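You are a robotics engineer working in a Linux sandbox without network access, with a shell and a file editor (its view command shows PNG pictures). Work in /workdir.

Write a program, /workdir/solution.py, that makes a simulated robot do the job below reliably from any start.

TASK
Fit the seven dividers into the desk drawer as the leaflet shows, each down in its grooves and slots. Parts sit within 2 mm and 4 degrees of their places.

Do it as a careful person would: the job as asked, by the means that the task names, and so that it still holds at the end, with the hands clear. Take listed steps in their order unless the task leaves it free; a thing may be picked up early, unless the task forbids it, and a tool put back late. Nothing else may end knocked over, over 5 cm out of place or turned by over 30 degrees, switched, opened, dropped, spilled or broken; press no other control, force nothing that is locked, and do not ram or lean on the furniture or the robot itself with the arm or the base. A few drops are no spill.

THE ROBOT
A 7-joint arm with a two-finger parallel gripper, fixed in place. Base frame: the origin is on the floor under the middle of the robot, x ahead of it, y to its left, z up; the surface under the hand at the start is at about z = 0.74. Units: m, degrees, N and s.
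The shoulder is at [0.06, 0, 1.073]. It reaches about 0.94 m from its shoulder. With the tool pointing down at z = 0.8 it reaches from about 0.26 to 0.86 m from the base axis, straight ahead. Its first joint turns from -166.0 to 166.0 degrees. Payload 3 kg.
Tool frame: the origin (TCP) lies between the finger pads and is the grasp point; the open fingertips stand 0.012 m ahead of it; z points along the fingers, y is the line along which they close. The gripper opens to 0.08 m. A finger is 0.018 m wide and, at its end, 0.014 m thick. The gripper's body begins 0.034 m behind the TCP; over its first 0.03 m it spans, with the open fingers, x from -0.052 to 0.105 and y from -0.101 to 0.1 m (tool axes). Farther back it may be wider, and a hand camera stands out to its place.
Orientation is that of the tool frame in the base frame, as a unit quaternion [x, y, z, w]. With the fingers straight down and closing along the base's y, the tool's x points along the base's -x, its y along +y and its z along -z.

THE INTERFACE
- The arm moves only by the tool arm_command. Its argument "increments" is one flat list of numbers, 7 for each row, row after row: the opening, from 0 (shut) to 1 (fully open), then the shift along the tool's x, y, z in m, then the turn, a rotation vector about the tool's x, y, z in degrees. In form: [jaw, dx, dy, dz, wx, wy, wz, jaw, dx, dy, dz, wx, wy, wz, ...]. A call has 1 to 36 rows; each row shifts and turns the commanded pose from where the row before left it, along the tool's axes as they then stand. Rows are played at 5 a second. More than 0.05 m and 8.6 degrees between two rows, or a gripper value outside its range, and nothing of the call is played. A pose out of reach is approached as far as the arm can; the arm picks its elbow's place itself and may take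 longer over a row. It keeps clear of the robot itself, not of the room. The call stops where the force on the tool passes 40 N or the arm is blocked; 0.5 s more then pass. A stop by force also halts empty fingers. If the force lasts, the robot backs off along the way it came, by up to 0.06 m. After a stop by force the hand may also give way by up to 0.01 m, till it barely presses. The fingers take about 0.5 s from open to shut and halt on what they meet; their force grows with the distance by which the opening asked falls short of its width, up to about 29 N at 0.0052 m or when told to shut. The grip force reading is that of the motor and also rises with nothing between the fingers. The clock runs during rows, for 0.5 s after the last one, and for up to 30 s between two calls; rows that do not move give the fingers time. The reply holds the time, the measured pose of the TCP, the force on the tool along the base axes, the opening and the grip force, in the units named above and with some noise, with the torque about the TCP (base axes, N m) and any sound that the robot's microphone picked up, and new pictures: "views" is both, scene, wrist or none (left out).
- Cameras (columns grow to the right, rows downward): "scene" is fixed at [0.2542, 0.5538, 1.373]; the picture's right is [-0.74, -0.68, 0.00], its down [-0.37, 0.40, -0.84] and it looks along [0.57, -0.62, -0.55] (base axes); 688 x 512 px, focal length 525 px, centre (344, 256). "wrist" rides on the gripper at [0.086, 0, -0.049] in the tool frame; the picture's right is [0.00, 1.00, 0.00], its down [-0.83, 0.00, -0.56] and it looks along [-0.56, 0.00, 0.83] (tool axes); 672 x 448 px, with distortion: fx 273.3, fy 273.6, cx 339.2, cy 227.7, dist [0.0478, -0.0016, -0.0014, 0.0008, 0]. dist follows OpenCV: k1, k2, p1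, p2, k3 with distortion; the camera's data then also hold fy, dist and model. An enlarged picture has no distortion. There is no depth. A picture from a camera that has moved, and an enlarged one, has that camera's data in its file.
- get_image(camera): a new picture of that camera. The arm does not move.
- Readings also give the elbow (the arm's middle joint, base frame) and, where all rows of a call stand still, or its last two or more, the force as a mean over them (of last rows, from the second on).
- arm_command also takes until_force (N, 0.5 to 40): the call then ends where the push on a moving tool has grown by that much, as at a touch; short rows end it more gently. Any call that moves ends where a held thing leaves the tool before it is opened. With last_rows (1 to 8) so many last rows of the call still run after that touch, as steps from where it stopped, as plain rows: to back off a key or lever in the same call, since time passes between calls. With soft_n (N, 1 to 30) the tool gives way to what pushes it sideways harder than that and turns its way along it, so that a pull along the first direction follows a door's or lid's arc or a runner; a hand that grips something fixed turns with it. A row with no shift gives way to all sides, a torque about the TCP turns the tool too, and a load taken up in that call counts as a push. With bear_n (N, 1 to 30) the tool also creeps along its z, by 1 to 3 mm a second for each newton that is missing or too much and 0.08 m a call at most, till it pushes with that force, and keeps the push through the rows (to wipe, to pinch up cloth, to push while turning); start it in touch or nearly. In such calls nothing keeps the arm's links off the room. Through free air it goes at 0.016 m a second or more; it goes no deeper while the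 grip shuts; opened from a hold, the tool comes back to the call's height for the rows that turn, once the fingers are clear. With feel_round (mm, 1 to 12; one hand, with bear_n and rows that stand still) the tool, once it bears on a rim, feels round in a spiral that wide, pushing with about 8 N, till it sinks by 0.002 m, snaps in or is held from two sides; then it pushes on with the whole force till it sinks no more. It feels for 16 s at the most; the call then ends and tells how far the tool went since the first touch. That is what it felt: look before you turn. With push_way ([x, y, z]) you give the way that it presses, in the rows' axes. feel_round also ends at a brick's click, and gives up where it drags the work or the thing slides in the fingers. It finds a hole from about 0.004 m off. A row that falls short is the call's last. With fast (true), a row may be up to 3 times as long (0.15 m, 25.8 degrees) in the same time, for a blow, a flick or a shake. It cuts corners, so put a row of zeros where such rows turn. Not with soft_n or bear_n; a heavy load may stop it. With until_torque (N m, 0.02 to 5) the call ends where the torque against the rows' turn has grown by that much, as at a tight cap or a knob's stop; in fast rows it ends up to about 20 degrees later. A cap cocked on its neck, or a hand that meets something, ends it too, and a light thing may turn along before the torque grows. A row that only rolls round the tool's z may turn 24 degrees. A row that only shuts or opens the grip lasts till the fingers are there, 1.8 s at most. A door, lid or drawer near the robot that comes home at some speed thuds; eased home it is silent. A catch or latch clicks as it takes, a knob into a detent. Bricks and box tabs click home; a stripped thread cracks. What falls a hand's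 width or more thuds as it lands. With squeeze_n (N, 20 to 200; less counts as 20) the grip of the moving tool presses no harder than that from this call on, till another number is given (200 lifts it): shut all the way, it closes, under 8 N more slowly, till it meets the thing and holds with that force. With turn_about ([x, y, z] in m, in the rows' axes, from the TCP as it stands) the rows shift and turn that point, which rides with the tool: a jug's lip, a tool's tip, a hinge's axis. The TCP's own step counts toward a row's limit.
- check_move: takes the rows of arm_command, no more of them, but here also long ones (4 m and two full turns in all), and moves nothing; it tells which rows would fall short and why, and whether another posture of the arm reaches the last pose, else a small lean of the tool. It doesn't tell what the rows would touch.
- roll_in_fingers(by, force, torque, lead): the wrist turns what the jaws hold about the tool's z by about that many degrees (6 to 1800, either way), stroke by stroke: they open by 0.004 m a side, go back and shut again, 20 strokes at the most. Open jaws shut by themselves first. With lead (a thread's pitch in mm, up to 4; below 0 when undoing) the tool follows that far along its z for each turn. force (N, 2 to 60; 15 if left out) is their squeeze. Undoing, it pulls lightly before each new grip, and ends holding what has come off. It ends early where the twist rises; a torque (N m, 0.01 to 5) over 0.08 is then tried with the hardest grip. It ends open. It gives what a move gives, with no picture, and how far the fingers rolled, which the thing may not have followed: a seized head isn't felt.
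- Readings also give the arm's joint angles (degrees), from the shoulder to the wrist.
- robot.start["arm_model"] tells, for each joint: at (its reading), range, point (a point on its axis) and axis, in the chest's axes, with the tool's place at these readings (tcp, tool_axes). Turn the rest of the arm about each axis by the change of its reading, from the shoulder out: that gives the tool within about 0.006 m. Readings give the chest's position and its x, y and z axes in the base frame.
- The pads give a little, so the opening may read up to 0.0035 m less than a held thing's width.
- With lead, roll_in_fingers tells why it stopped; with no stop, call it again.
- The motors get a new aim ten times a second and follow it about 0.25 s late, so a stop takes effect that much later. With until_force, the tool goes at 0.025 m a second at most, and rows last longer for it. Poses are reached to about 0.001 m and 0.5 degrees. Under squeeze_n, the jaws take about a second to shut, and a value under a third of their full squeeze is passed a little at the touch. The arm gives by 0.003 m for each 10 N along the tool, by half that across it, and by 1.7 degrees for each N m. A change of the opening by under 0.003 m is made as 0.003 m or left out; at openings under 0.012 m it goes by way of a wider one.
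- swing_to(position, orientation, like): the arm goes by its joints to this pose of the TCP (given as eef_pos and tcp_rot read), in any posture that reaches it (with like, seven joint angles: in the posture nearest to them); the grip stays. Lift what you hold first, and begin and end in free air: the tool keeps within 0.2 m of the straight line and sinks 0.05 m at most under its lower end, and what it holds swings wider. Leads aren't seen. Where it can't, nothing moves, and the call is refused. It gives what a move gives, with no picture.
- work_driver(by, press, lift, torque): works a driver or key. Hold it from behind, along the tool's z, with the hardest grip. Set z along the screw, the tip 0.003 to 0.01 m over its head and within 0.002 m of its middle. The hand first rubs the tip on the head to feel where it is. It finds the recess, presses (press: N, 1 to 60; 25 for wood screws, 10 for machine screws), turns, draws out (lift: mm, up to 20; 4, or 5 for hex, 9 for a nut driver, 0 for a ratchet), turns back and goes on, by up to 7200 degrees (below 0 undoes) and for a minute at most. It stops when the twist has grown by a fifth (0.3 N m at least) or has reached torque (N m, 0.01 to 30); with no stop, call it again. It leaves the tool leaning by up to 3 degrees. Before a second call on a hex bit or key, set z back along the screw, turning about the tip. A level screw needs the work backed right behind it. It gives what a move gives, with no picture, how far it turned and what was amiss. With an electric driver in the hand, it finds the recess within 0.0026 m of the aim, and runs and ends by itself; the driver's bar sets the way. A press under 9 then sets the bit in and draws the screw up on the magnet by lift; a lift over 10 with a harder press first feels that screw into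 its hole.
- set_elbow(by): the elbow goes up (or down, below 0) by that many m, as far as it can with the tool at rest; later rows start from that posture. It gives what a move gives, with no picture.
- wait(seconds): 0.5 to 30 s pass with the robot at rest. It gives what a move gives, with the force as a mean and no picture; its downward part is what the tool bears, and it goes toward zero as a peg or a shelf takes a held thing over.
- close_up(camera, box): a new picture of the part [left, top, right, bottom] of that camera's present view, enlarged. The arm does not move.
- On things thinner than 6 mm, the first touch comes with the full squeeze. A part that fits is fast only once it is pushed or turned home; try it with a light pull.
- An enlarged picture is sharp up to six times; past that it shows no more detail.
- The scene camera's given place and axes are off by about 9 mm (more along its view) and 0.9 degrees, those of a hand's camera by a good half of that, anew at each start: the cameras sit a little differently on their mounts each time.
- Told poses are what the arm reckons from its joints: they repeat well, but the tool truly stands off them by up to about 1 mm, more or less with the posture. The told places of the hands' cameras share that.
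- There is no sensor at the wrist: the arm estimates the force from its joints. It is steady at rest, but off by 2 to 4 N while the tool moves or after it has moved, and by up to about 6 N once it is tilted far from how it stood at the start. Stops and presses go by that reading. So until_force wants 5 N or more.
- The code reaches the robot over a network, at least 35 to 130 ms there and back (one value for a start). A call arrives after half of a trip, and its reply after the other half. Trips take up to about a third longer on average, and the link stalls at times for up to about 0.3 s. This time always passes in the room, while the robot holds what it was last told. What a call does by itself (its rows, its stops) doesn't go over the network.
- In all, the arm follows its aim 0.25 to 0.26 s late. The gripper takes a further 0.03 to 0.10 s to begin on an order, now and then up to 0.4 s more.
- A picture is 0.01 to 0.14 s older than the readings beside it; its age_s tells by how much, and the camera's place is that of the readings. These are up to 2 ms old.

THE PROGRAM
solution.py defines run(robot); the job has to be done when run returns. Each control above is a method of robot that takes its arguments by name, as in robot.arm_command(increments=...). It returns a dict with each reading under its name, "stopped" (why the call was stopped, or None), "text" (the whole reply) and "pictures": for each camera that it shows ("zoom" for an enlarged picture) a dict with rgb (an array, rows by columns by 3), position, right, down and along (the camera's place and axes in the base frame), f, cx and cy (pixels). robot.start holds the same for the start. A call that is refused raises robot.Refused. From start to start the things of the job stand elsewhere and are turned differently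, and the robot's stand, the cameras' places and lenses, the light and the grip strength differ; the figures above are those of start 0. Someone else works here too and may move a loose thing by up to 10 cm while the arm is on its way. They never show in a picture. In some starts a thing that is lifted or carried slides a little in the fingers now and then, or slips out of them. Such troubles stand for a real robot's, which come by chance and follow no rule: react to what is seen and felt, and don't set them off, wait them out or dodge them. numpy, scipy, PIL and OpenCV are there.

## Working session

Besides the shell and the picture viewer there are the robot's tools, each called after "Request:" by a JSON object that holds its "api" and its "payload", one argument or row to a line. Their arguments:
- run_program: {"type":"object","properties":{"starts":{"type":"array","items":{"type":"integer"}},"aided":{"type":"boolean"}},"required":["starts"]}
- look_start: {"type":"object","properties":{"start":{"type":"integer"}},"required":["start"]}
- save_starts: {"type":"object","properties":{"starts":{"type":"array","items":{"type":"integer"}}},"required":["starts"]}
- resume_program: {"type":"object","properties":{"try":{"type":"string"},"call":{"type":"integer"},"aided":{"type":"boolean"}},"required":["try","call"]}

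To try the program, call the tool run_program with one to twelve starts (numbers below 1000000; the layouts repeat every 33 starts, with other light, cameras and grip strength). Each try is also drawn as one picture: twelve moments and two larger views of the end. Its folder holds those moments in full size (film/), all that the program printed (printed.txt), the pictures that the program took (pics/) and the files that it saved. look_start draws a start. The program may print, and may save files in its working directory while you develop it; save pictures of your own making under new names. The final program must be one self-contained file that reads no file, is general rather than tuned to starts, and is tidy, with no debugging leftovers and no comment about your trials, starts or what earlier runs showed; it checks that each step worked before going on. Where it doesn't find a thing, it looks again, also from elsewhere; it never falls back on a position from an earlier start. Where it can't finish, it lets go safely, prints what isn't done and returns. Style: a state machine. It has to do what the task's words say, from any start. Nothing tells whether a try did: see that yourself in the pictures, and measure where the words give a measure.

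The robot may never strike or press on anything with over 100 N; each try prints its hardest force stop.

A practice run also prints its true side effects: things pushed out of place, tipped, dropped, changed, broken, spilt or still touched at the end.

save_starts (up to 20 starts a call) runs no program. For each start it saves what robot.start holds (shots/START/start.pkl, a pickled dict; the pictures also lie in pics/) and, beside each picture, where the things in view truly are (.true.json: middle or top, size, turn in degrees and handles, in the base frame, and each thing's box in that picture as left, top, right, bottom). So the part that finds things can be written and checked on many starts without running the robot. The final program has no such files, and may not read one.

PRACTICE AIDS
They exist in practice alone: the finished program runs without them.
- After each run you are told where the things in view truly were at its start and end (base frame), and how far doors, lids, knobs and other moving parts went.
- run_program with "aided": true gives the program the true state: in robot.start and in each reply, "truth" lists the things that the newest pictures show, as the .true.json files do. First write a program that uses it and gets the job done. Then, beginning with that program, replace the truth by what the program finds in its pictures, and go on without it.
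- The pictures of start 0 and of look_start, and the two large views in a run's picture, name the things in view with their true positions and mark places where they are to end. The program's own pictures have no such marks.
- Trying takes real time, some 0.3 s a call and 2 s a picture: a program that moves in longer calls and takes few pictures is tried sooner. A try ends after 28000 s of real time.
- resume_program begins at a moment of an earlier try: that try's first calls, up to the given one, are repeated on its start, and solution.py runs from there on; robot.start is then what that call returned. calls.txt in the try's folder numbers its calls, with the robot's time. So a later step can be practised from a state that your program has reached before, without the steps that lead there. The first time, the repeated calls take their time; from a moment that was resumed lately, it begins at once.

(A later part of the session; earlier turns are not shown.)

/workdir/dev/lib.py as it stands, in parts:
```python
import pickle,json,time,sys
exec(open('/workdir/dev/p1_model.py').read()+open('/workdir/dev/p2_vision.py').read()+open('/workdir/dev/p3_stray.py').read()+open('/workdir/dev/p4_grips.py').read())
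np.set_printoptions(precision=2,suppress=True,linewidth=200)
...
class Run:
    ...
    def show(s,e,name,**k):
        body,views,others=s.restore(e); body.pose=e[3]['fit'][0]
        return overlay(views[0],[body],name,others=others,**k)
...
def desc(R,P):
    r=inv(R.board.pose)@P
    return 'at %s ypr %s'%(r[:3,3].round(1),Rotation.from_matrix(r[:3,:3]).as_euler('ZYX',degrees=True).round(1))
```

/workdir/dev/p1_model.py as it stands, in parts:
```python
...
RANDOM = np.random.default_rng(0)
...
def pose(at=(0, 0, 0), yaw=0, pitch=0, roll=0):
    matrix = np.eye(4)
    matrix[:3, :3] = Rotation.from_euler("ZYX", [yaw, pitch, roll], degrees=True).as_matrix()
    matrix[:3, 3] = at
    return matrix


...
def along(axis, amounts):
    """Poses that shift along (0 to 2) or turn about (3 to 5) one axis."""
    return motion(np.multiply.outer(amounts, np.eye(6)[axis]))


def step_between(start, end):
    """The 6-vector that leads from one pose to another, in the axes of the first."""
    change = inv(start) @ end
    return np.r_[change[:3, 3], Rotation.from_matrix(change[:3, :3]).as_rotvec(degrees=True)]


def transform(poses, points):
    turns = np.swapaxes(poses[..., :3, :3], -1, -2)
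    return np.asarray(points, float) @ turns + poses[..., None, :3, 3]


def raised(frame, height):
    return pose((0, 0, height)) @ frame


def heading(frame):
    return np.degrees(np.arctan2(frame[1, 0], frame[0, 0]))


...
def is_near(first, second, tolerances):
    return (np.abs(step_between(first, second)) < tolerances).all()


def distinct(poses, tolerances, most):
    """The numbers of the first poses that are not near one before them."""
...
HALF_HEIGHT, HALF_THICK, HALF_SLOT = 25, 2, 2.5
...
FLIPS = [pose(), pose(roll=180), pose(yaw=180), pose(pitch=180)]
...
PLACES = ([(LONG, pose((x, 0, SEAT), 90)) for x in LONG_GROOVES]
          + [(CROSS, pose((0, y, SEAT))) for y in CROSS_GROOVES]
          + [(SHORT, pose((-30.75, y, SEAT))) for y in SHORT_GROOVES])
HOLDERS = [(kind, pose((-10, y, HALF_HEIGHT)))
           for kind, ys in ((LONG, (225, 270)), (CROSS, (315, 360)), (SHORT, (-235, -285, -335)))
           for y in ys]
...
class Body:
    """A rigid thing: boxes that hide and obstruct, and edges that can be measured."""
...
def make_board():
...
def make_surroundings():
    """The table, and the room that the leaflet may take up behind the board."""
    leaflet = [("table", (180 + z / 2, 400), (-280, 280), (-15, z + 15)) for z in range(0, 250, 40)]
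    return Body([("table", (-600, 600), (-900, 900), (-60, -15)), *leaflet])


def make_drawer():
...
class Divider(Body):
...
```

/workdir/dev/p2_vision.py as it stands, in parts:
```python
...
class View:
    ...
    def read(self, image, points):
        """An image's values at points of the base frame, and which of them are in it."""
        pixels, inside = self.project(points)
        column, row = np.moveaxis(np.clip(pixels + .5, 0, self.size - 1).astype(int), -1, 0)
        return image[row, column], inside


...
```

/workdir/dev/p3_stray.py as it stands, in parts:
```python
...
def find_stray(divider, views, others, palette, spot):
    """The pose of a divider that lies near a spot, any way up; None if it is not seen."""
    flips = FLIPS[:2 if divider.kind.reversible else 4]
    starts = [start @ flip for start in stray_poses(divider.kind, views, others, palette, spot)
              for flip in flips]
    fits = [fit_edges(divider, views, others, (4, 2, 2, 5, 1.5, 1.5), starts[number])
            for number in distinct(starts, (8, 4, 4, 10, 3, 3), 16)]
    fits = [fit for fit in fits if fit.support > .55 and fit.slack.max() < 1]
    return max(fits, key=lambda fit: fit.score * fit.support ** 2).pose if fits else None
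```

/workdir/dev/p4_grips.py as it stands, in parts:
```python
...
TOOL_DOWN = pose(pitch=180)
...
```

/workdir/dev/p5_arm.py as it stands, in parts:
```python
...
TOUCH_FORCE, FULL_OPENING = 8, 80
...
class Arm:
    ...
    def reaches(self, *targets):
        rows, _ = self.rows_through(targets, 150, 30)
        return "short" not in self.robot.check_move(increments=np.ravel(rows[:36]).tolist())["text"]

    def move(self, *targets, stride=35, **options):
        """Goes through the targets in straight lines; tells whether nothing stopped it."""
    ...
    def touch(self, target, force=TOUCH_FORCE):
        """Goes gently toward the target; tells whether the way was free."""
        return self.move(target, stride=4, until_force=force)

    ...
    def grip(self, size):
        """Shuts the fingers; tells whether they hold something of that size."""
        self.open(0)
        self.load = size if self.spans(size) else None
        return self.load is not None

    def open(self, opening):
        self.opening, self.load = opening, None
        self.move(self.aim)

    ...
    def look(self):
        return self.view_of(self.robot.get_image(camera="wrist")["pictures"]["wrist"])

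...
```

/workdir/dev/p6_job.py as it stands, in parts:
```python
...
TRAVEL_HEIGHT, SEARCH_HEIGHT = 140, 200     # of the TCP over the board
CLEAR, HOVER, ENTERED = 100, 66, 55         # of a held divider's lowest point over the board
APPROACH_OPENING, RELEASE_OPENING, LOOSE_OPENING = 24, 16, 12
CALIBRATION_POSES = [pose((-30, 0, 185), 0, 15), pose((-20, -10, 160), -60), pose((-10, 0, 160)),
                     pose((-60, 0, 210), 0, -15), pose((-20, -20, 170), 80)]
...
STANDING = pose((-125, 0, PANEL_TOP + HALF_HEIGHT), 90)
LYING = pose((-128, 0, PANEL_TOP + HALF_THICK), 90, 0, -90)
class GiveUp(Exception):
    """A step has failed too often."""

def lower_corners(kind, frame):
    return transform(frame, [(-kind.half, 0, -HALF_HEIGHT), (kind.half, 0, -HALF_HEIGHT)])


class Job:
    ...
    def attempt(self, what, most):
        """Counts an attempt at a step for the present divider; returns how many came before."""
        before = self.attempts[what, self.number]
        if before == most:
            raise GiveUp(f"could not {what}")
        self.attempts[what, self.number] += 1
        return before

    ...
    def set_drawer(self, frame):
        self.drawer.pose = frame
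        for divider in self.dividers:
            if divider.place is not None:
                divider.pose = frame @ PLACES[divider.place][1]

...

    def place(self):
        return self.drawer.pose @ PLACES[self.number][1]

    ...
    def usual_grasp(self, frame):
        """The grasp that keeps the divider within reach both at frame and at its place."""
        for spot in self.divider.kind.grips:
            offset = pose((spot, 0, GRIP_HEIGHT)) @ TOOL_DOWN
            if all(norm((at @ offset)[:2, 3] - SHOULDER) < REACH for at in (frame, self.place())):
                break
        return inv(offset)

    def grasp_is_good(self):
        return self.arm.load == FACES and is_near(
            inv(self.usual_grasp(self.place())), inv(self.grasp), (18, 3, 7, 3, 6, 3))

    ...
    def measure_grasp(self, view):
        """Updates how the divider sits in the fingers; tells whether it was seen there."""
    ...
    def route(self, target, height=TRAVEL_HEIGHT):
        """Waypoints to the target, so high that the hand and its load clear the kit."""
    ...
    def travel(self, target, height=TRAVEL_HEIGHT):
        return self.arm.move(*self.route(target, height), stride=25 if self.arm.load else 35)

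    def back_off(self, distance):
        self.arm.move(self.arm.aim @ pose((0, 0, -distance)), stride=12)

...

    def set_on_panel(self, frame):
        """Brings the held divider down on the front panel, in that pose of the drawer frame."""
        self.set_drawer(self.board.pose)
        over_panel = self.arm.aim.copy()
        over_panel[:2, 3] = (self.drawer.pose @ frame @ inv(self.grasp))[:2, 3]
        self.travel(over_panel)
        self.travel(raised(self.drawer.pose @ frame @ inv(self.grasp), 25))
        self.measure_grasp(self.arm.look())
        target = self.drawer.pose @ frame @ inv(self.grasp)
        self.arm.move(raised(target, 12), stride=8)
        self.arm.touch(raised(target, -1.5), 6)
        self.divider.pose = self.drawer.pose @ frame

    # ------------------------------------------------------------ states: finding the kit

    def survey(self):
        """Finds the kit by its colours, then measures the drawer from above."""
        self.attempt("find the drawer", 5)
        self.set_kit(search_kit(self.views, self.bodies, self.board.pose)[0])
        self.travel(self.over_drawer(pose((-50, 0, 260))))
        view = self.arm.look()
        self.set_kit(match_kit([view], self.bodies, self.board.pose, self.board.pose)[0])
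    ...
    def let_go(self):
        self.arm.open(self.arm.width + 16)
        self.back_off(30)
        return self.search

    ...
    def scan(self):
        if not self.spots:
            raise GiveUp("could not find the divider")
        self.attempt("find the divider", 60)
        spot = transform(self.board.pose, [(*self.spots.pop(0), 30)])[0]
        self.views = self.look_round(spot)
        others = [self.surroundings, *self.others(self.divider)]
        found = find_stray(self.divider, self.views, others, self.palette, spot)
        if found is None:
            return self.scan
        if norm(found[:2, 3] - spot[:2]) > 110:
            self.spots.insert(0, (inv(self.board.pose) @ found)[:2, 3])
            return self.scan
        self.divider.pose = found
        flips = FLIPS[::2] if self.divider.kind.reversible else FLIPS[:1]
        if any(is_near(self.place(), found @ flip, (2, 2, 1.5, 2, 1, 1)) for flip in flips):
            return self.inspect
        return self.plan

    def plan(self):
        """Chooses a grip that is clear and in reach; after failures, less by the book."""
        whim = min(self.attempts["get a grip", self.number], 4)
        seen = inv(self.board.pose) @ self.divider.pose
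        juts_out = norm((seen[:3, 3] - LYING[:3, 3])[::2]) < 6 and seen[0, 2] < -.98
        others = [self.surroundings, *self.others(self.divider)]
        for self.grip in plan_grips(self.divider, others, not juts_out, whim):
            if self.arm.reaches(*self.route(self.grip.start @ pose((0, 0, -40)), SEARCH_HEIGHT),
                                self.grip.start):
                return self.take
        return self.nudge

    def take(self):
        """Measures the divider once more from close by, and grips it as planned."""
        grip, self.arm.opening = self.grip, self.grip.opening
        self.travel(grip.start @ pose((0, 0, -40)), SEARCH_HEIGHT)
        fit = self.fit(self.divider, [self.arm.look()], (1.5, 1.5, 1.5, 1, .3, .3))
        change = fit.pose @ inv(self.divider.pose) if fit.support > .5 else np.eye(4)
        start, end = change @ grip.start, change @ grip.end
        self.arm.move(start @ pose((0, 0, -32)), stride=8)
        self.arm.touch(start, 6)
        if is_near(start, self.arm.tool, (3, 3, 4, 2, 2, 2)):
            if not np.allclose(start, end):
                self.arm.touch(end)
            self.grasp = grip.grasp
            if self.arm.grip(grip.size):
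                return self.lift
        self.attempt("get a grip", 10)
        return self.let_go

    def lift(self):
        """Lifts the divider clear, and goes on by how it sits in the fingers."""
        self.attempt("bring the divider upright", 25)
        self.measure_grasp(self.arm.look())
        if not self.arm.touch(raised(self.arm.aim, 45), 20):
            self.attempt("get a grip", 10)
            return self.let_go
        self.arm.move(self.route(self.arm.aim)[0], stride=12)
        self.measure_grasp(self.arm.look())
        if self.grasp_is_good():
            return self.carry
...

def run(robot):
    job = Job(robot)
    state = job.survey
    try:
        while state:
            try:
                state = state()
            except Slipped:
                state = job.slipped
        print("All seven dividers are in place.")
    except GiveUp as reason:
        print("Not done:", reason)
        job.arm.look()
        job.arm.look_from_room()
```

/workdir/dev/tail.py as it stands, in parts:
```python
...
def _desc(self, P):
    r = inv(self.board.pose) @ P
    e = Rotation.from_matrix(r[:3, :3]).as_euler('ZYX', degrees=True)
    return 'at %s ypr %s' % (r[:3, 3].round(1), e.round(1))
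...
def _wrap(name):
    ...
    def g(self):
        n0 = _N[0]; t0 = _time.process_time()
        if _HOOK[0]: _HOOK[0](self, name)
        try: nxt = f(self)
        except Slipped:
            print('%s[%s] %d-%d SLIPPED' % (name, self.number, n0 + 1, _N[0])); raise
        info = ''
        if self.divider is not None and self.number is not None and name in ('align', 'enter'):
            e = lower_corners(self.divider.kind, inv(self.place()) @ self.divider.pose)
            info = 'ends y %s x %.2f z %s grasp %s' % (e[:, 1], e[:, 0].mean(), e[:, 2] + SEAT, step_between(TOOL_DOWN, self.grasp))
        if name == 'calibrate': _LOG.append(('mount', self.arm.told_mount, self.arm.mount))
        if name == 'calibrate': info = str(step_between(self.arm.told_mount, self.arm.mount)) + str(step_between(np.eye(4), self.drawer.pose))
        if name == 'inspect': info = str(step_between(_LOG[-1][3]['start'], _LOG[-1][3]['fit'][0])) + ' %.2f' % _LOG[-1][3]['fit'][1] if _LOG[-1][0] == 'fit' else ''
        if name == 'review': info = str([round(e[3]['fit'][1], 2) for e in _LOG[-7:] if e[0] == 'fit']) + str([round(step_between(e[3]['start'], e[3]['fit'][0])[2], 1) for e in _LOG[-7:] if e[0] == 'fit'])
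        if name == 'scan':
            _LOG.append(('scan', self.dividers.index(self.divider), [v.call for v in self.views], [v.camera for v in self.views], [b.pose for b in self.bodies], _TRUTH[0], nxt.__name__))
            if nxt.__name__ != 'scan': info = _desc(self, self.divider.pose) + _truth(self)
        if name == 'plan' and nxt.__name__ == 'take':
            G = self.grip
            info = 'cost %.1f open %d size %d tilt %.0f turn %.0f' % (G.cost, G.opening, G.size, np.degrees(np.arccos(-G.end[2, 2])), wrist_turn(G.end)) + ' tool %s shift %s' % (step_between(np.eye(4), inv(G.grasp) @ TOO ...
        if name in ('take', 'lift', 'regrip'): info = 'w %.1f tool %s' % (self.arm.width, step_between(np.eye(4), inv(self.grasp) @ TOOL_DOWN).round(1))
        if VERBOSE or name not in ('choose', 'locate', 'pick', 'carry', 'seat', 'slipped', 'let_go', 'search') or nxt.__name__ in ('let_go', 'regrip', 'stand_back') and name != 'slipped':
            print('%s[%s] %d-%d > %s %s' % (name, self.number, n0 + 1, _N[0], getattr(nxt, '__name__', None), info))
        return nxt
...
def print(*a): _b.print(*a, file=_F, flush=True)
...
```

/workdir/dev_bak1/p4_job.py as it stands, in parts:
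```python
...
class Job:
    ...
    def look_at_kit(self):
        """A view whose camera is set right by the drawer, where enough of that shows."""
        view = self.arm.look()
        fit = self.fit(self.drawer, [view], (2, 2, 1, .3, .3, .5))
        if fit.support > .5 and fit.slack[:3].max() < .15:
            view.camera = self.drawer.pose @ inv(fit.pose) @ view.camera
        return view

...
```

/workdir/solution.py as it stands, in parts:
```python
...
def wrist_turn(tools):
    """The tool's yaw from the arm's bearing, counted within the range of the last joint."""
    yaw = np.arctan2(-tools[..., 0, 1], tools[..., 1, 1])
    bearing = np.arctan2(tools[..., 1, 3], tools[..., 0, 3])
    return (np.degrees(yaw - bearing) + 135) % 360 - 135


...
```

View /workdir/pics/sheet.png

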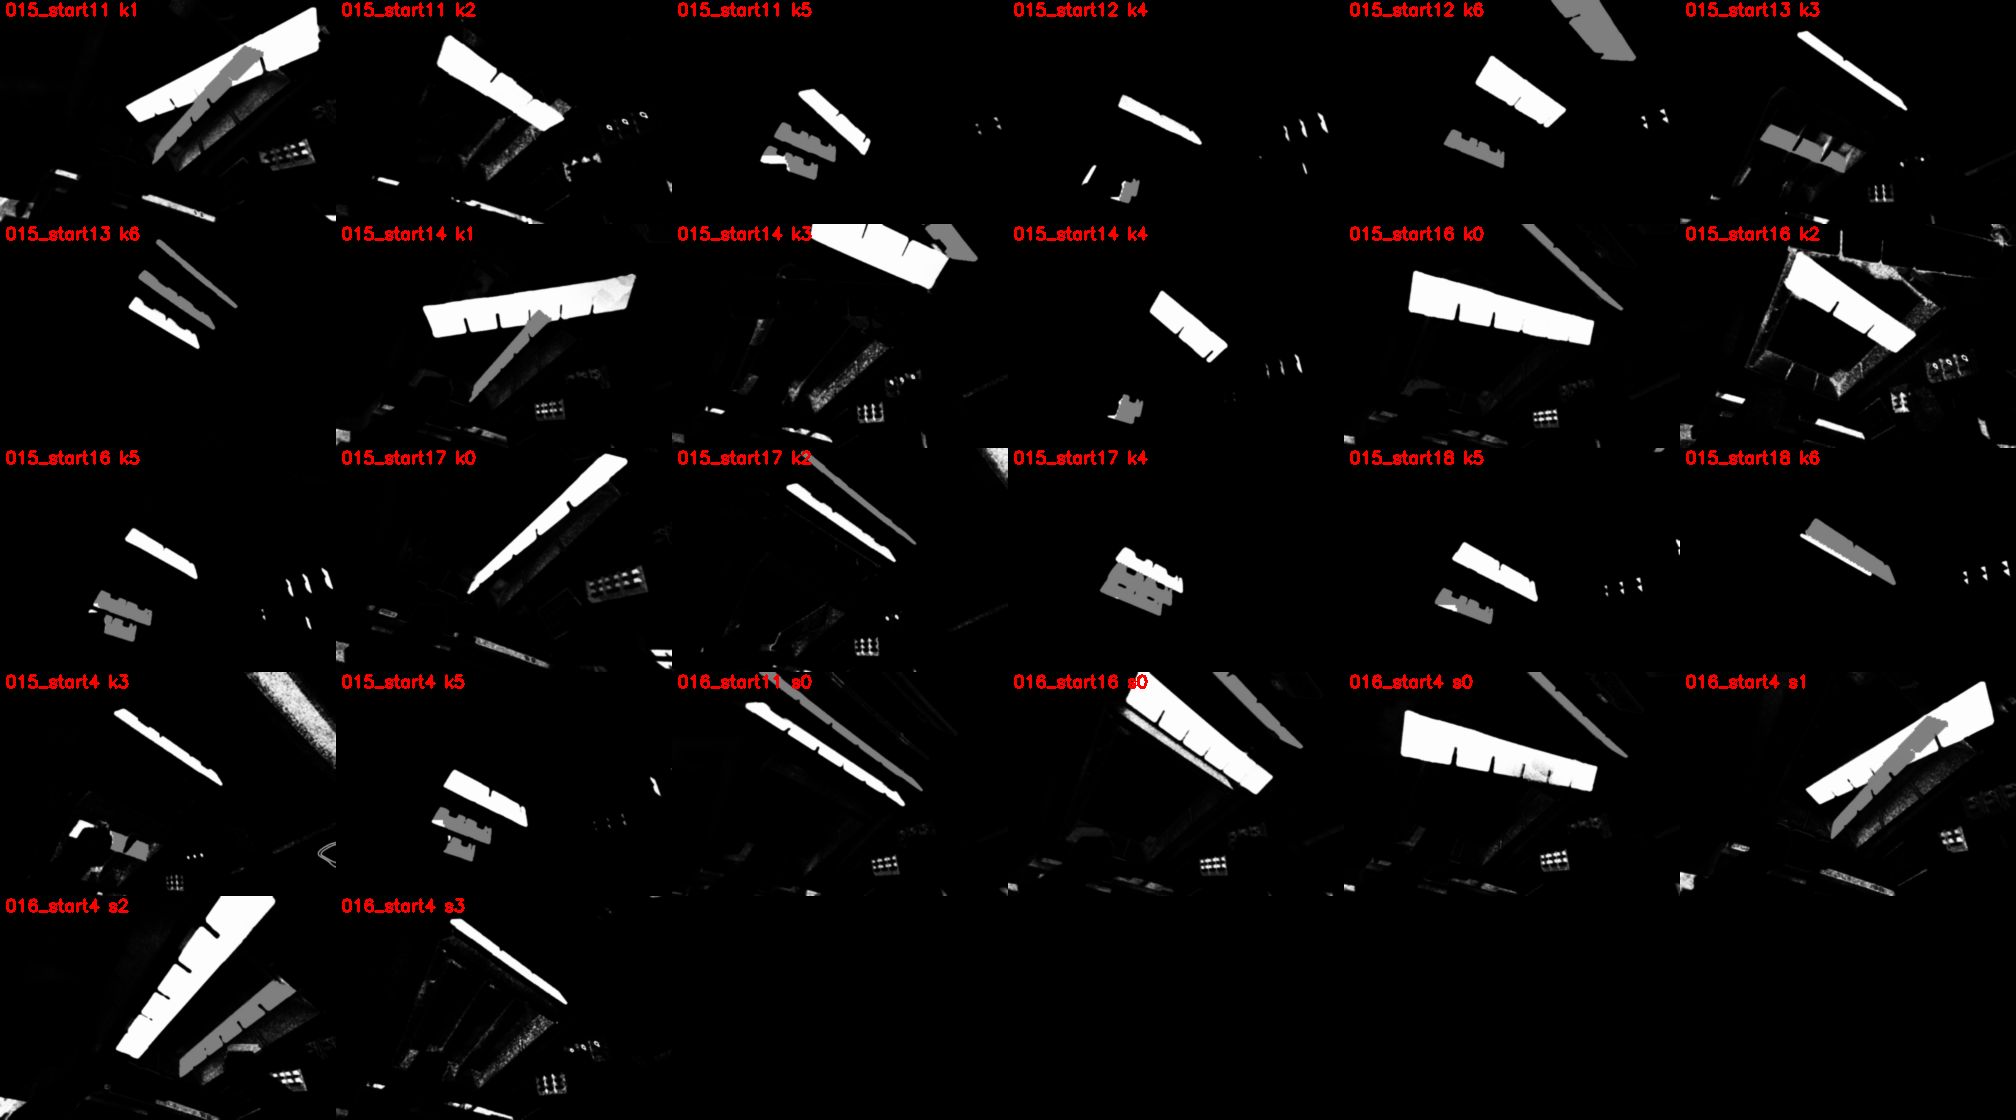

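```bash
cd /workdir; cat > dev/t_two.py <<'E'
exec(open('/workdir/dev/lib.py').read())
R=Run(sys.argv[1]); a,b=map(int,sys.argv[2:4]); B=None; ims=[]
for e in R.log:
    if e[0]=='fit' and B is None and e[1]>12: B=e[3]['poses'][0]
R.board.pose=B
for e in R.log:
    if e[0]=='call' and a<=e[1]<=b:
        r=e[4]
        if 'eef_pos' in r and e[2]!='get_image':
            T=pose(np.array(r['eef_pos'])*1000); T[:3,:3]=Rotation.from_quat(r['tcp_rot']).as_matrix()
            print(e[1],e[2],len(e[3].get('increments',[]))//7,{k:v for k,v in e[3].items() if k!='increments'},desc(R,T@TOOL_DOWN),'w %.1f'%(r['width']*1000),r['contact_force'],r['stopped'] or '')
    if e[0]=='fit' and a<=e[1]<=b and e[2]!='drawer':
        f=e[3]['fit']; print('   fit',e[1],e[2],desc(R,f[0]),'%.2f %d'%(f[1],f[2]),'tool',step_between(np.eye(4),inv(f[0])@e[3]['tool']@TOOL_DOWN).round(1))
        if not ims or ims[-1][0]!=e[1]: ims.append([e[1],None])
        ims[-1][1]=R.show(e,None,scale=1); R.board.pose=B
ims=[i[1] for i in ims][:6]; ims+=[ims[0]*0]*(-len(ims)%3)
cv2.imwrite('pics/o.png',np.vstack([np.hstack(ims[i:i+3]) for i in range(0,len(ims),3)])[...,::-1])
E
python3 dev/t_two.py 016_start4 103 137
```

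```text
103 arm_command 12 {} at [-127.3  -30.1  153.5] ypr [ 72.2 -12.9  -7.4] w 49.1 [-0.7, 0.0, 0.6] 
104 arm_command 30 {} at [-127.1  -30.7  101.9] ypr [-89.3   0.2  -0.1] w 49.1 [0.2, -0.1, 1.2] 
   fit 105 div1 at [-126.7   35.2  101.2] ypr [-89.6   0.5  89.9] 0.80 1014 tool [ 65.3   1.4   0.1 -90.    0.2   0.4]
   fit 105 div1 at [-126.4   35.3  101.2] ypr [-89.7   0.6  88.2] 0.85 1110 tool [ 65.4   1.5   0.4 -88.3   0.2   0.6]
106 arm_command 4 {} at [-127.4  -30.1   89.3] ypr [-89.8   0.2  -0.1] w 49.1 [-0.1, -0.7, 0.9] 
107 arm_command 6 {'until_force': 6} at [-127.1  -30.2   77.5] ypr [-89.8   0.1   0.1] w 49.1 [-1.2, -0.2, 5.6] 
108 arm_command 3 {} at [-127.   -30.2   77.5] ypr [-89.8   0.2   0. ] w 64.2 [-0.1, -0.7, 2.1] 
109 arm_command 6 {} at [-127.9  -30.   115.5] ypr [-89.8   0.2   0. ] w 64.2 [-0.8, -0.1, 0.7] 
110 arm_command 19 {} at [-29.2  -0.9 200. ] ypr [-0.  -0.1  0.5] w 80.1 [-0.2, 0.7, 0.2] 
112 arm_command 15 {} at [-133.4   13.5  208.7] ypr [69.8 -0.4 -0. ] w 80.1 [2.1, -0.2, -0.2] 
114 arm_command 13 {} at [-103.2   37.4  207.6] ypr [10.2 15.1  0.4] w 80.1 [-0.8, -1.4, -0.6] 
116 arm_command 14 {} at [-140.9   52.   208.8] ypr [-55.1   0.2   0.2] w 80.1 [0.6, -0.8, 0.0] 
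120 arm_command 30 {} at [-178.1   45.7  100.8] ypr [ 77.1   7.  -61.2] w 27.8 [-0.6, 0.6, 2.6] 
   fit 121 div1 at [-126.4   35.7   75.8] ypr [ 89.9  -0.  -90. ] 0.82 1930 tool [  8.7 -25.3  51.4  29.5  14.4   3.6]
122 arm_command 4 {} at [-171.    43.8   96.2] ypr [ 77.    7.4 -60.9] w 27.8 [-0.3, 0.3, 2.5] 
123 arm_command 11 {'until_force': 6} at [-144.1   35.7   81.4] ypr [ 77.1   7.4 -60.9] w 27.8 [-1.0, 0.6, 3.1] 
124 arm_command 6 {'until_force': 8} at [-143.2   35.8   94.7] ypr [ 77.    7.4 -60.9] w 27.8 [-0.8, 1.4, 0.8] 
125 arm_command 3 {} at [-143.2   35.8   94.6] ypr [ 77.    7.4 -60.9] w 3.4 [-0.8, 1.4, 0.9] 
   fit 126 div1 at [-123.5   36.7   83.7] ypr [ 93.8  -2.3 -60.1] 0.65 519 tool [-0.3 -0.1 22.4  0.  19.4  0.2]
   fit 126 div1 at [-117.8   36.5   80.4] ypr [ 91.   -0.7 -60.1] 0.76 673 tool [-1.2 -0.1 29.   0.  16.2  0.2]
127 arm_command 14 {'until_force': 20} at [-143.4   36.2  139.7] ypr [ 77.    7.4 -60.9] w 3.4 [-0.4, 0.4, -0.3] 
128 arm_command 5 {} at [-143.3   35.9  175.4] ypr [ 77.    7.4 -60.9] w 3.4 [0.3, -0.2, -0.3] 
   fit 129 div1 at [-118.1   35.7  160.9] ypr [ 90.2  -0.2 -60.1] 0.76 675 tool [-1.1 -0.1 28.8  0.  15.2  0.1]
   fit 129 div1 at [-118.2   35.7  160.9] ypr [ 90.2  -0.2 -60.1] 0.76 672 tool [-1.1 -0.1 28.7  0.  15.2  0.1]
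130 arm_command 6 {} at [-124.    -1.8  175.1] ypr [ 77.    7.4 -60.9] w 3.4 [-0.7, 2.0, 2.1] 
131 arm_command 13 {} at [-124.3   -1.5  153.2] ypr [90.  14.9 -0.1] w 3.4 [-1.0, -0.2, 0.6] 
   fit 132 div1 at [-123.6   -1.1  124.9] ypr [90.  -0.4 -0.1] 0.88 803 tool [-1.1 -0.1 28.9  0.  15.1  0.1]
   fit 132 div1 at [-123.6   -1.   124.9] ypr [90.  -0.4 -0.1] 0.88 803 tool [-1.1 -0.1 28.9  0.  15.1  0.1]
133 arm_command 4 {} at [-124.3   -1.6  140.2] ypr [90.1 14.9 -0.1] w 3.4 [0.1, -1.0, 0.8] 
134 arm_command 6 {'until_force': 6} at [-123.8   -1.6  127.5] ypr [90.  14.9 -0.1] w 3.4 [-0.4, -1.2, 4.8] 
135 arm_command 3 {} at [-124.5   -1.1  126.6] ypr [90.  14.9 -0.1] w 11.4 [0.3, -1.1, 1.8] 
136 arm_command 7 {} at [-124.1   -0.1  113. ] ypr [90.2 -0.2 -0. ] w 11.4 [0.7, -0.4, 2.0] 
137 arm_command 3 {} at [-124.1   -0.1  112.9] ypr [90.2 -0.2 -0. ] w 3.9 [0.7, -0.3, 1.7] 
```

View /workdir/pics/o.png

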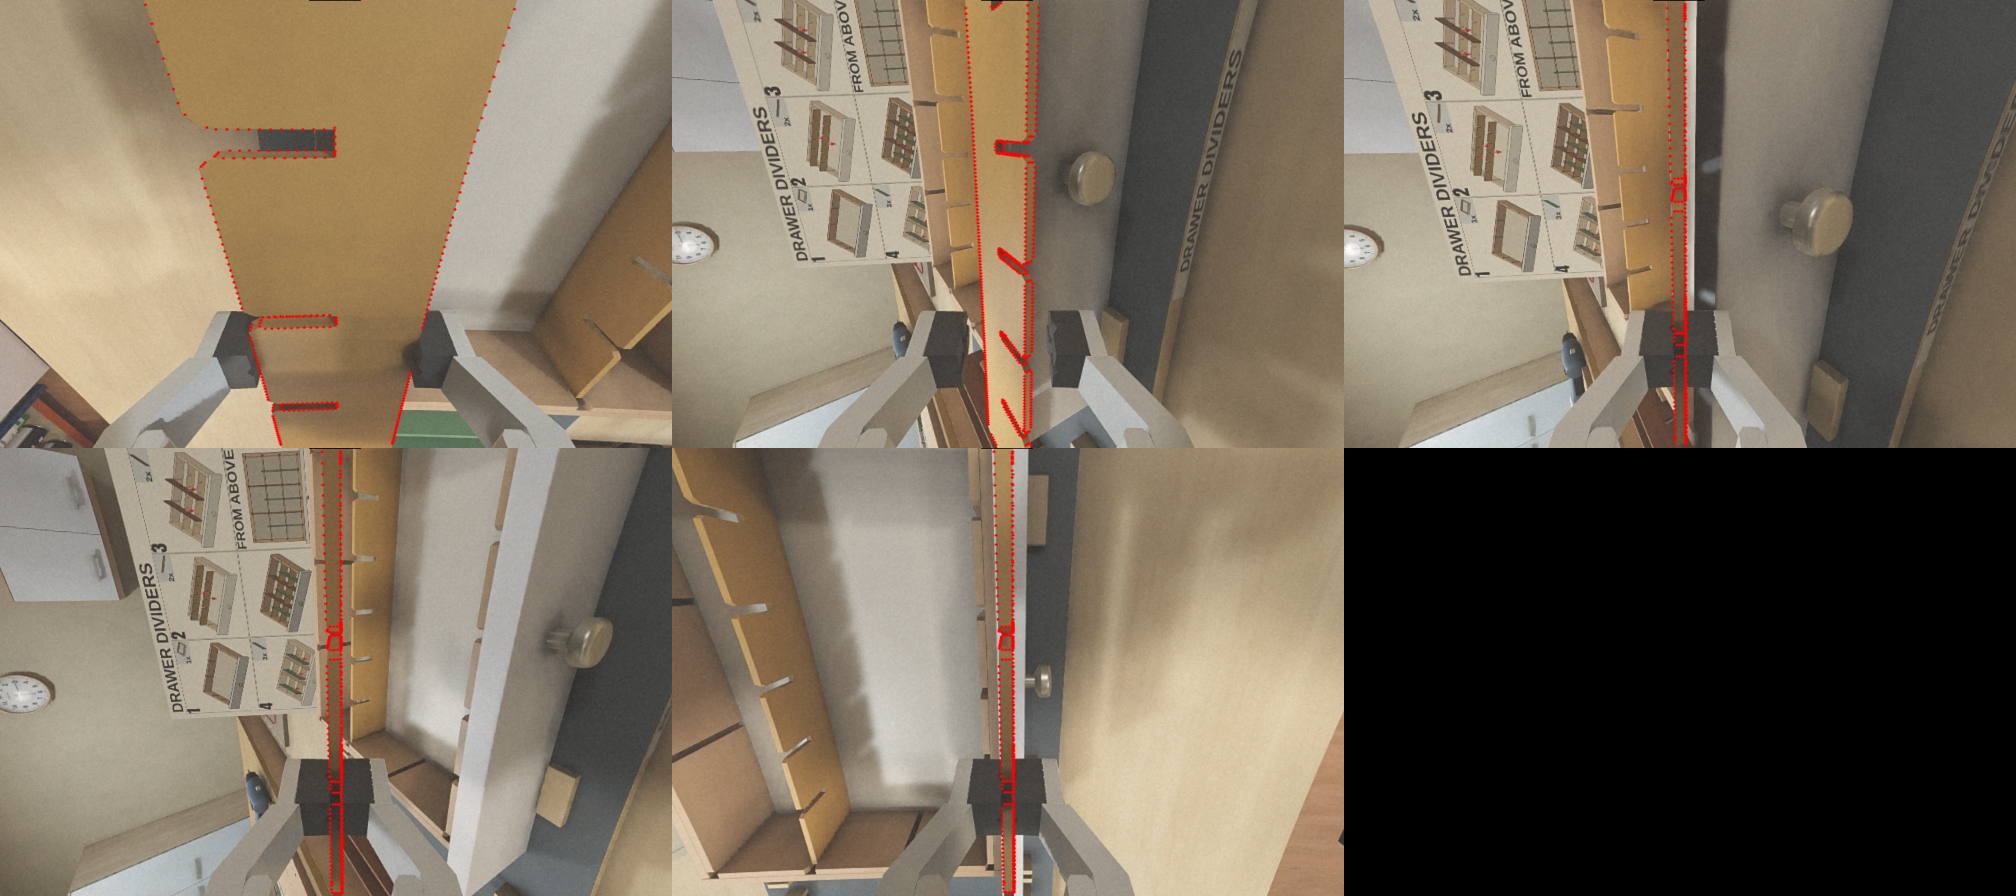

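```bash
cd /workdir; cat > dev/p4_grips.py <<'E'
# ------------------------------------------------------------------ gripping a stray divider

TOOL_DOWN = pose(pitch=180)
FINGERTIP = 12              # ahead of the TCP
GRIP_HEIGHT = 14            # of the TCP over the middle of a divider, in the usual grip
FACES, EDGES = 2 * HALF_THICK, 2 * HALF_HEIGHT

# The hand as boxes in the tool frame, drawn out backward along the way that it comes.
# The fingertips are taken short, since they may touch what a divider lies on.
HAND = np.array([[(-22, 22), (-102, 102), (-400, -34)], [(-53, -28), (-26, 26), (-400, -44)],
                 [(20, 80), (-7, 7), (-400, -62)], [(65, 106), (-15, 15), (-400, -45)],
                 [(-48, 48), (-48, 48), (-400, -105)]])
FINGER = np.array([[(-10, 10), (0, thickness), (-400, z)]
                   for thickness, z in ((14.5, 9), (18, 0), (22, -10), (27, -21))])

# The tool's pose and opening, the size that the fingers shut on, and the divider's pose in them.
Grip = namedtuple("Grip", "cost tool opening size grasp")
# The tool's pose with the fingertips on a divider, and the shift in the base frame.
Drag = namedtuple("Drag", "tool shift")


def hand_boxes(openings):
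    boxes = np.r_[HAND, FINGER, FINGER * [[1], [-1], [1]]]
    sides = np.r_[np.zeros(len(HAND)), np.ones(len(FINGER)), -np.ones(len(FINGER))]
    return boxes + np.multiply.outer(np.outer(openings, sides), [[0], [.5], [0]])


def clearance(frames, boxes, bodies, floor):
    """For each frame and its boxes, the least gap to the bodies; not exact below the floor."""
    least, backs = np.full(len(frames), 20.), inv(frames)
    middles, halves = boxes.mean(3), np.ptp(boxes, axis=3) / 2
    for body in bodies:
        left = np.flatnonzero(least > floor)
        seen = backs[left] @ body.pose
        own = np.swapaxes(seen[:, :3, :3], 1, 2)
        crossed = np.cross(own[:, :, None], np.eye(3)).reshape(-1, 9, 3) + 1e-9
        axes = np.concatenate([np.broadcast_to(np.eye(3), own.shape), own, crossed], axis=1)
        axes = np.swapaxes(axes / norm(axes, axis=2, keepdims=True), 1, 2)
        centres, extents = middles[left] @ axes, halves[left] @ np.abs(axes)
        for box in body.boxes:
            apart = np.abs(transform(seen, [box.mean(1)]) @ axes - centres) - extents
            apart -= (np.ptp(box, axis=1) / 2 @ np.abs(own @ axes))[:, None]
            least[left] = np.minimum(least[left], apart.max(2).min(1))
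    return least


def wrist_turn(tools):
    """The tool's yaw from the arm's bearing, counted within the range of the last joint."""
    yaw = np.arctan2(-tools[..., 0, 1], tools[..., 1, 1])
    bearing = np.arctan2(tools[..., 1, 3], tools[..., 0, 3])
    return (np.degrees(yaw - bearing) + 135) % 360 - 135


def rank_tools(cost, tools, openings, checks):
    """The numbers of the best tool poses that stay clear in each (shift, bodies) of checks."""
    tilt = np.degrees(np.arccos(np.clip(-tools[:, 2, 2], -1, 1)))
    cost = cost + (tilt / 25) ** 2 + (np.maximum(np.abs(wrist_turn(tools) - 45) - 110, 0) / 30) ** 2
    chosen = np.flatnonzero(np.isfinite(cost) & (tilt < 62))
    least = np.full(len(cost), np.inf)
    for shift, bodies in checks:
        gaps = clearance(pose(shift) @ tools[chosen], hand_boxes(openings[chosen]), bodies, 1.5)
        least[chosen] = np.minimum(least[chosen], gaps)
        chosen = chosen[gaps > 1.5]
    chosen = chosen[np.argsort((cost + (np.maximum(5 - least, 0) / 3) ** 2)[chosen])]
    return chosen[distinct(tools[chosen], (60, 60, 60, 10, 10, 10), 20)]


def spots_along(kind):
    count = int((kind.half - 10) / 12)
    return np.r_[np.linspace(-1, 1, 2 * count + 1) * (kind.half - 10), kind.grips[::2]]


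def face_grips(kind, frame):
    """The grips on both faces, over the top edge of frame. Where the tool leans against the
    divider, the fingers pinch its edge and turn it into line as they lift it."""
    spot, overlap, swing, lean, spare = np.array(list(product(
        spots_along(kind), (23, 15), range(-15, 61, 15),
        (-45, -35, -25, -15, -8, 0, 8, 15, 25, 35, 45), (8, 16)))).T
    pinch = along(0, spot) @ along(2, HALF_HEIGHT - overlap / 2)
    hand = along(2, FINGERTIP - overlap / 2) @ along(4, swing) @ TOOL_DOWN
    leaning = frame @ pinch @ along(3, lean)
    opening = (overlap * np.abs(np.sin(np.radians(lean))) + FACES) / np.cos(np.radians(lean)) + spare
    cost = (np.abs(spot - np.median(kind.grips)) / 100 + (spot / 100) ** 2 + (swing / 25) ** 2
            + (lean / 15) ** 2 + .7 * (overlap < 20) + .7 * (spare < 10))
    cost[(np.abs(lean) > 15) & (leaning[:, 2, 2] < frame[2, 2])] = np.inf
    return Grip(cost, leaning @ hand, opening, np.full(len(cost), FACES), inv(pinch @ hand))


def edge_grips(kind, frame):
    """The grips on both long edges, over the +y face of frame."""
    spot, depth, swing, lean, opening = np.array(list(product(
        spots_along(kind), (2.5, 6, 11), range(-15, 31, 15), range(-16, 17, 8), (57, 64)))).T
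    rise = HALF_HEIGHT * np.abs(np.sin(np.radians(lean)))
    offset = (along(0, spot) @ pose(roll=-90) @ along(2, FINGERTIP - depth - rise)
              @ along(4, swing) @ along(3, lean) @ TOOL_DOWN)
    cost = (5 + (spot / 60) ** 2 + (swing / 20) ** 2 + (lean / 10) ** 2 + (11 - depth) / 5
            + .7 * (opening < 60))
    cost[depth + 2 * rise > 17] = np.inf
    return Grip(cost, frame @ offset, opening, np.full(len(cost), EDGES), inv(offset))


def plan_grips(kind, frame, others, sizes=(FACES, EDGES), whim=0):
    """The ways to grip a divider that lies at frame, the best first."""
    parts = []
    for (number, flip), size in product(enumerate(FLIPS), sizes):
        grips = (face_grips if size == FACES else edge_grips)(kind, frame @ flip)
        if number % (2 if kind.reversible else 4):
            # A wrong way round: after such a grip on its faces it has to be laid down again.
            grips = grips._replace(grasp=grips.grasp @ flip, cost=grips.cost + 12 * (size == FACES))
        parts.append(grips)
    grips = Grip(*map(np.concatenate, zip(*parts)))
    itself = Body([(kind.name, (-kind.half, kind.half), (-HALF_THICK, HALF_THICK), (-HALF_HEIGHT, HALF_HEIGHT))])
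    itself.pose = frame
    cost = grips.cost + RANDOM.uniform(0, whim, len(grips.cost))
    ranked = rank_tools(cost, grips.tool, grips.opening, [((0, 0, 0), [itself, *others])])
    return [Grip(*[values[number] for values in grips]) for number in ranked]


def drag_shifts(divider, others):
    """The level shifts along which a divider can slide, first those that let it be gripped."""
    found = []
    for turn in (0, 180, 90, -90, 20, -20, 160, -160):
        way = pose(yaw=heading(divider.pose) + turn)[:3, 0]
        shifts = np.outer(np.arange(10, 141, 10), way)
        frames = np.array([pose(shift) @ divider.pose for shift in shifts])
        gaps = clearance(frames, np.tile(divider.bounds, (len(frames), 1, 1, 1)), others, -2)
        free = np.cumprod(gaps > -2).sum()
        for number in range(1, free, 2):
            grips = plan_grips(divider.kind, frames[number], others)
            cost = grips[0].cost + number / 3 if grips else 50 - number + RANDOM.uniform(0, 15)
            found.append((cost, shifts[min(number + 1, free - 1)]))
            if cost < 15:
                break
        found.append((80 + RANDOM.uniform(), shifts[2]))
    return [shift for _, shift in sorted(found, key=lambda entry: entry[0])]


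def plan_drags(divider, others):
    """The ways to drag a divider to a better place with the fingertips, the best first."""
    count, frame = 1500, divider.pose
    up = 1 if abs(frame[2, 1]) > .35 else 2
    points = RANDOM.uniform(-.8, .8, (count, 3)) * divider.bounds[0, :, 1]
    points[:, up] = np.sign(frame[2, up]) * divider.bounds[0, up, 1]
    tools = (along(3, RANDOM.normal(0, 15, count)) @ along(4, RANDOM.normal(0, 15, count))
             @ along(5, RANDOM.uniform(0, 360, count)) @ TOOL_DOWN)
    tools[:, :3, 3] = transform(frame, points) - FINGERTIP * tools[:, :3, 2]
    squareness = np.abs(tools[:, :3, 2] @ frame[:3, up])
    cost = ((points / (40, 10, 15)) ** 2).sum(1) + 10 * (1 - squareness)
    for shift in drag_shifts(divider, others):
        checks = [(share * shift, others) for share in np.linspace(0, 1, int(norm(shift) / 15) + 2)]
        for number in rank_tools(cost, tools, np.zeros(count), checks)[:5]:
            yield Drag(tools[number], shift)


E
python3 - <<'E'
p='/workdir/dev/p6_job.py'; s=open(p).read()
a=s.index("    def plan(self):"); b=s.index("def run(robot):")
s=s[:a]+'''    def plan(self):
        """Chooses a grip that is clear and in reach; after failures, less by the book."""
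        seen = inv(self.board.pose) @ self.divider.pose
        juts_out = norm((seen[:3, 3] - LYING[:3, 3])[::2]) < 6 and seen[0, 2] < -.98
        grips = plan_grips(self.divider.kind, self.divider.pose, self.obstacles(),
                           [FACES] if juts_out else [FACES, EDGES],
                           whim=min(self.attempts["get a grip", self.number], 4))
        self.grip = next((grip for grip in grips if self.can_reach(grip.tool)), None)
        return self.take if self.grip else self.drag

    def take(self):
        """Measures the divider once more from close by, and grips it as planned."""
        self.arm.opening, self.grasp = self.grip.opening, self.grip.grasp
        self.travel(backed(self.grip.tool, STAND_OFF), SEARCH_HEIGHT)
        fit = self.fit(self.divider, [self.arm.look()], (1.5, 1.5, 1.5, 1, .3, .3))
        target = self.grip.tool
        if fit.support > .5:
            target = fit.pose @ inv(self.divider.pose) @ target
        self.arm.move(backed(target, 32), stride=8)
        self.arm.touch(target, 6)
        if is_near(target, self.arm.tool, (3, 3, 4, 2, 2, 2)):
            self.arm.open(0)
            self.arm.touch(raised(self.arm.aim, 20), 25)
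            if self.arm.grip(self.grip.size):
                return self.lift
        self.attempt("get a grip", 10)
        return self.let_go

    def drag(self):
        """Slides a divider that cannot be gripped where it lies, with the fingertips on it."""
        self.attempt("get the divider free", 8)
        drag = next((drag for drag in plan_drags(self.divider, self.obstacles())
                     if self.can_reach(drag.tool, pose(drag.shift) @ drag.tool)), None)
        if drag is None:
            raise GiveUp("could not get at the divider")
        self.arm.opening = 0
        self.travel(backed(drag.tool, STAND_OFF), SEARCH_HEIGHT)
        if not self.arm.touch(backed(drag.tool, -6), 5):
            self.arm.move(pose(drag.shift) @ self.arm.aim, stride=5, bear_n=5)
            self.divider.pose = pose(drag.shift) @ self.divider.pose
        self.back_off(30)
        self.arm.aim = self.arm.tool
        return self.search

    def lift(self):
        """Lifts the divider clear, and goes on by how it sits in the fingers."""
        self.attempt("bring the divider upright", 25)
        if not self.arm.touch(raised(self.arm.aim, 30), 20):
            self.attempt("get a grip", 10)
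            return self.let_go
        self.arm.move(self.route(self.arm.aim)[0], stride=12)
        self.measure_grasp(self.arm.look())
        if self.grasp_is_good():
            return self.carry
        upright = self.arm.load == FACES and self.grasp[1, 1] > .9 and self.grasp[2, 2] < 0
        return self.regrip if upright else self.lay

    def regrip(self):
        """Stands the divider on the panel between loose fingers, and shifts to the usual grip."""
        self.attempt("change the grip", 10)
        self.set_on_panel(STANDING, 6)
        self.grasp = self.usual_grasp(self.place())
        target = self.divider.pose @ inv(self.grasp)
        turned = target.copy()
        turned[:3, 3] = self.arm.aim[:3, 3]
        self.arm.open(LOOSE_OPENING)
        self.arm.move(turned, target, stride=8)
        return self.lift if self.arm.grip(FACES) else self.let_go

    def lay(self):
        """Lays the divider flat on the panel, where a finger can get under its edge."""
        tool = inv(self.grasp)
        if self.arm.load == EDGES:
            frames, force = [LYING @ flip for flip in FLIPS[::2]], 6
        else:
            # Held by its faces it comes down aslant, and the panel levers it flat in the fingers.
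            pinch = pose((0, 0, HALF_HEIGHT - 8))
            frames, force = [LYING @ pinch @ pose(roll=45) @ inv(pinch) @ flip for flip in FLIPS], 25
        frame = min(frames, key=lambda frame: (frame @ tool)[2, 2])
        self.set_on_panel(frame @ pose((-35, 0, 0)), force)
        return self.let_go


'''+s[b:]
a=s.index("    def set_on_panel(self"); b=s.index("    # ------------------------------------------------------------ states: finding")
s=s[:a]+'''    def can_reach(self, tool, *further):
        return self.arm.reaches(*self.route(backed(tool, STAND_OFF), SEARCH_HEIGHT), tool, *further)

    def set_on_panel(self, frame, force):
        """Brings the held divider down on the front panel, to that pose of the drawer frame."""
        self.set_drawer(self.board.pose)
        frame = self.drawer.pose @ frame
        over_panel = self.arm.aim.copy()
        over_panel[:2, 3] = (frame @ inv(self.grasp))[:2, 3]
        self.travel(over_panel)
        self.travel(raised(frame @ inv(self.grasp), 45))
        self.measure_grasp(self.arm.look())
        self.arm.move(raised(frame @ inv(self.grasp), 34), stride=8)
        self.arm.load, self.divider.pose = None, frame
        self.arm.touch(raised(frame @ inv(self.grasp), -1.5), force)

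'''+s[b:]
s=s.replace('''self.arm.move(self.arm.aim @ pose((0, 0, -distance)), stride=12)''','''self.arm.move(backed(self.arm.aim, distance), stride=12)''')
s=s.replace('''def lower_corners(''','''def backed(tool, distance):
    return tool @ pose((0, 0, -distance))


def lower_corners(''')
s=s.replace('''    def place(self):''','''    def obstacles(self):
        return [self.surroundings, *self.others(self.divider)]

    def place(self):''')
s=s.replace('''        others = [self.surroundings, *self.others(self.divider)]
        found = find_stray(self.divider, self.views, others, self.palette, spot)''','''        found = find_stray(self.divider, self.views, self.obstacles(), self.palette, spot)''')
s=s.replace("APPROACH_OPENING, RELEASE_OPENING, LOOSE_OPENING = 24, 16, 12\n","STAND_OFF = 40                              # from which the hand comes straight in\nAPPROACH_OPENING, RELEASE_OPENING, LOOSE_OPENING = 24, 16, 12\n")
s=s.replace("self.arm.open(self.arm.width + 16)\n        self.back_off(30)","self.arm.open(min(self.arm.width + 12, FULL_OPENING))\n        self.back_off(STAND_OFF)")
open(p,'w').write(s)
p='/workdir/dev/p3_stray.py'; s=open(p).read()
s=s.replace("fit.support > .55 and fit.slack","fit.support > .5 and fit.slack")
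open(p,'w').write(s)
p='/workdir/dev/tail.py'; s=open(p).read()
s=s.replace("""np.degrees(np.arccos(-G.end[2, 2])), wrist_turn(G.end)) + ' tool %s shift %s' % (step_between(np.eye(4), inv(G.grasp) @ TOOL_DOWN).round(), step_between(G.start, G.end)[:3].round())""","""np.degrees(np.arccos(min(1, -G.tool[2, 2]))), wrist_turn(G.tool)) + ' tool %s lean %.0f' % (step_between(np.eye(4), inv(G.grasp) @ TOOL_DOWN).round(), np.degrees(np.arcsin(min(1, abs(G.tool[:3, 1] @ self.divider.pose[:3, 2 if G.size == 4 else 1])))))
        if name == 'drag': info = _desc(self, self.divider.pose) + ' hand ' + _desc(self, self.arm.tool @ TOOL_DOWN) + ' cpu %.0f' % (_time.process_time() - t0)""")
open(p,'w').write(s)
E
cat > dev/t_plan.py <<'E'
exec(open('/workdir/dev/lib.py').read())
board,drawer,S=make_board(),make_drawer(),make_surroundings(); divs=[Divider(*h) for h in HOLDERS]
K=pose((680,0,755))
def setup(k):
    board.pose=drawer.pose=S.pose=K
    for i,d in enumerate(divs): d.pose=K@(PLACES[i][1] if i<k else d.holder)
    return divs[k],[S,board,drawer]+[d for i,d in enumerate(divs) if i!=k]
def show(k,at,ypr):
    D,others=setup(k); D.pose=K@pose(at,*ypr); t=time.time()
    G=plan_grips(D.kind,D.pose,others,[FACES] if at[0]<-120 and at[2]>70 else [FACES,EDGES])
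    print(k,at,ypr,'t %.1f'%(time.time()-t),len(G))
    for g in G[:1]: print('      cost %.1f open %d size %d tilt %.0f'%(g.cost,g.opening,g.size,np.degrees(np.arccos(min(1,-g.tool[2,2])))),step_between(np.eye(4),inv(g.grasp)@TOOL_DOWN).round(),'lean %.0f'%np.degrees(np.arcsin(min(1,abs(g.tool[:3,1]@D.pose[:3,2 if g.size==4 else 1])))))
    if not G:
        t=time.time(); d=next(plan_drags(D,others),None)
        print('      drag t %.1f'%(time.time()-t),None if d is None else (d.shift.round(),(inv(D.pose)@d.tool@pose((0,0,12)))[:3,3].round(),Rotation.from_matrix((d.tool@TOOL_DOWN)[:3,:3]).as_euler('ZYX',degrees=True).round()))
if __name__=='__main__':
  show(0,(44.4,191.5,7.4),(0,0,77.8)); show(0,(-10,201,7.4),(0,0,77.8)); show(0,(0,191.5,7.4),(0,0,-102.2)); show(2,(-6.8,186.8,25.2),(0,0,0)); show(3,(-7.4,260.5,6.8),(14.7,-.5,81.4))
  show(6,(-26.5,-181.3,25.3),(0,0,0)); show(1,(-126.4,35.7,76),(90,0,-90)); show(4,(-126.4,-35,76),(90,0,-90)); show(4,(-20,-200,2),(0,0,90)); show(4,(-20,-176,23),(0,0,-28))
  show(2,(-6,180,24),(0,0,35)); show(2,(-6,270,2),(0,0,90)); show(5,(-20,-260,20),(0,0,90)); show(2,(-6,168,35),(0,0,0))
E
python3 dev/t_plan.py
```

```text
0 (44.4, 191.5, 7.4) (0, 0, 77.8) t 0.5 0
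      drag t 0.1 (array([ 28., -10.,  -0.]), array([-12.,   2., -14.]), array([84., -1.,  3.]))
0 (-10, 201, 7.4) (0, 0, 77.8) t 0.4 0
      drag t 0.2 (array([30.,  0.,  0.]), array([1., 2., 4.]), array([96.,  4.,  1.]))
0 (0, 191.5, 7.4) (0, 0, -102.2) t 0.4 0
      drag t 0.2 (array([-28.,  10.,   0.]), array([33., -2.,  7.]), array([78.,  8., -2.]))
2 (-6.8, 186.8, 25.2) (0, 0, 0) t 0.4 0
      drag t 5.4 (array([ 0., 30.,  0.]), array([-3.,  1., 25.]), array([34.,  1., -2.]))
3 (-7.4, 260.5, 6.8) (14.7, -0.5, 81.4) t 0.4 2
      cost 7.7 open 64 size 50 tilt 1 [ 37.   6.   0. -82.  -0.   0.] lean 8
6 (-26.5, -181.3, 25.3) (0, 0, 0) t 0.3 0
      drag t 4.2 (array([  0., -30.,  -0.]), array([-0., -1., 25.]), array([79.,  2.,  1.]))
1 (-126.4, 35.7, 76) (90, 0, -90) t 0.6 20
      cost 5.6 open 36 size 4 tilt 55 [-0.  0. 14.  0. -0.  0.] lean 35
4 (-126.4, -35, 76) (90, 0, -90) t 0.4 20
      cost 5.6 open 36 size 4 tilt 55 [-35.   0.  14.   0.  -0.   0.] lean 35
4 (-20, -200, 2) (0, 0, 90) t 0.2 0
      drag t 0.1 (array([-28., -10.,  -0.]), array([-26.,   2.,  -7.]), array([-87.,   7.,   8.]))
4 (-20, -176, 23) (0, 0, -28) t 0.4 0
      drag t 6.2 (array([-85., -31.,  -0.]), array([-20.,  -2.,  -2.]), array([-55.,  21.,  14.]))
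2 (-6, 180, 24) (0, 0, 35) t 0.6 0
      drag t 4.2 (array([50.,  0.,  0.]), array([-10.,   2.,  -1.]), array([  2.,   9., -26.]))
2 (-6, 270, 2) (0, 0, 90) t 0.4 0
      drag t 1.5 (array([  0., -60.,  -0.]), array([9., 2., 5.]), array([83.,  6., -0.]))
5 (-20, -260, 20) (0, 0, 90) t 0.3 0
      drag t 4.2 (array([ 28., -10.,  -0.]), array([-6.,  2.,  3.]), array([98.,  2., -1.]))
2 (-6, 168, 35) (0, 0, 0) t 0.5 0
      drag t 2.3 (array([ 0., 30.,  0.]), array([-10.,   1.,  25.]), array([ 19.,   5., -12.]))
```

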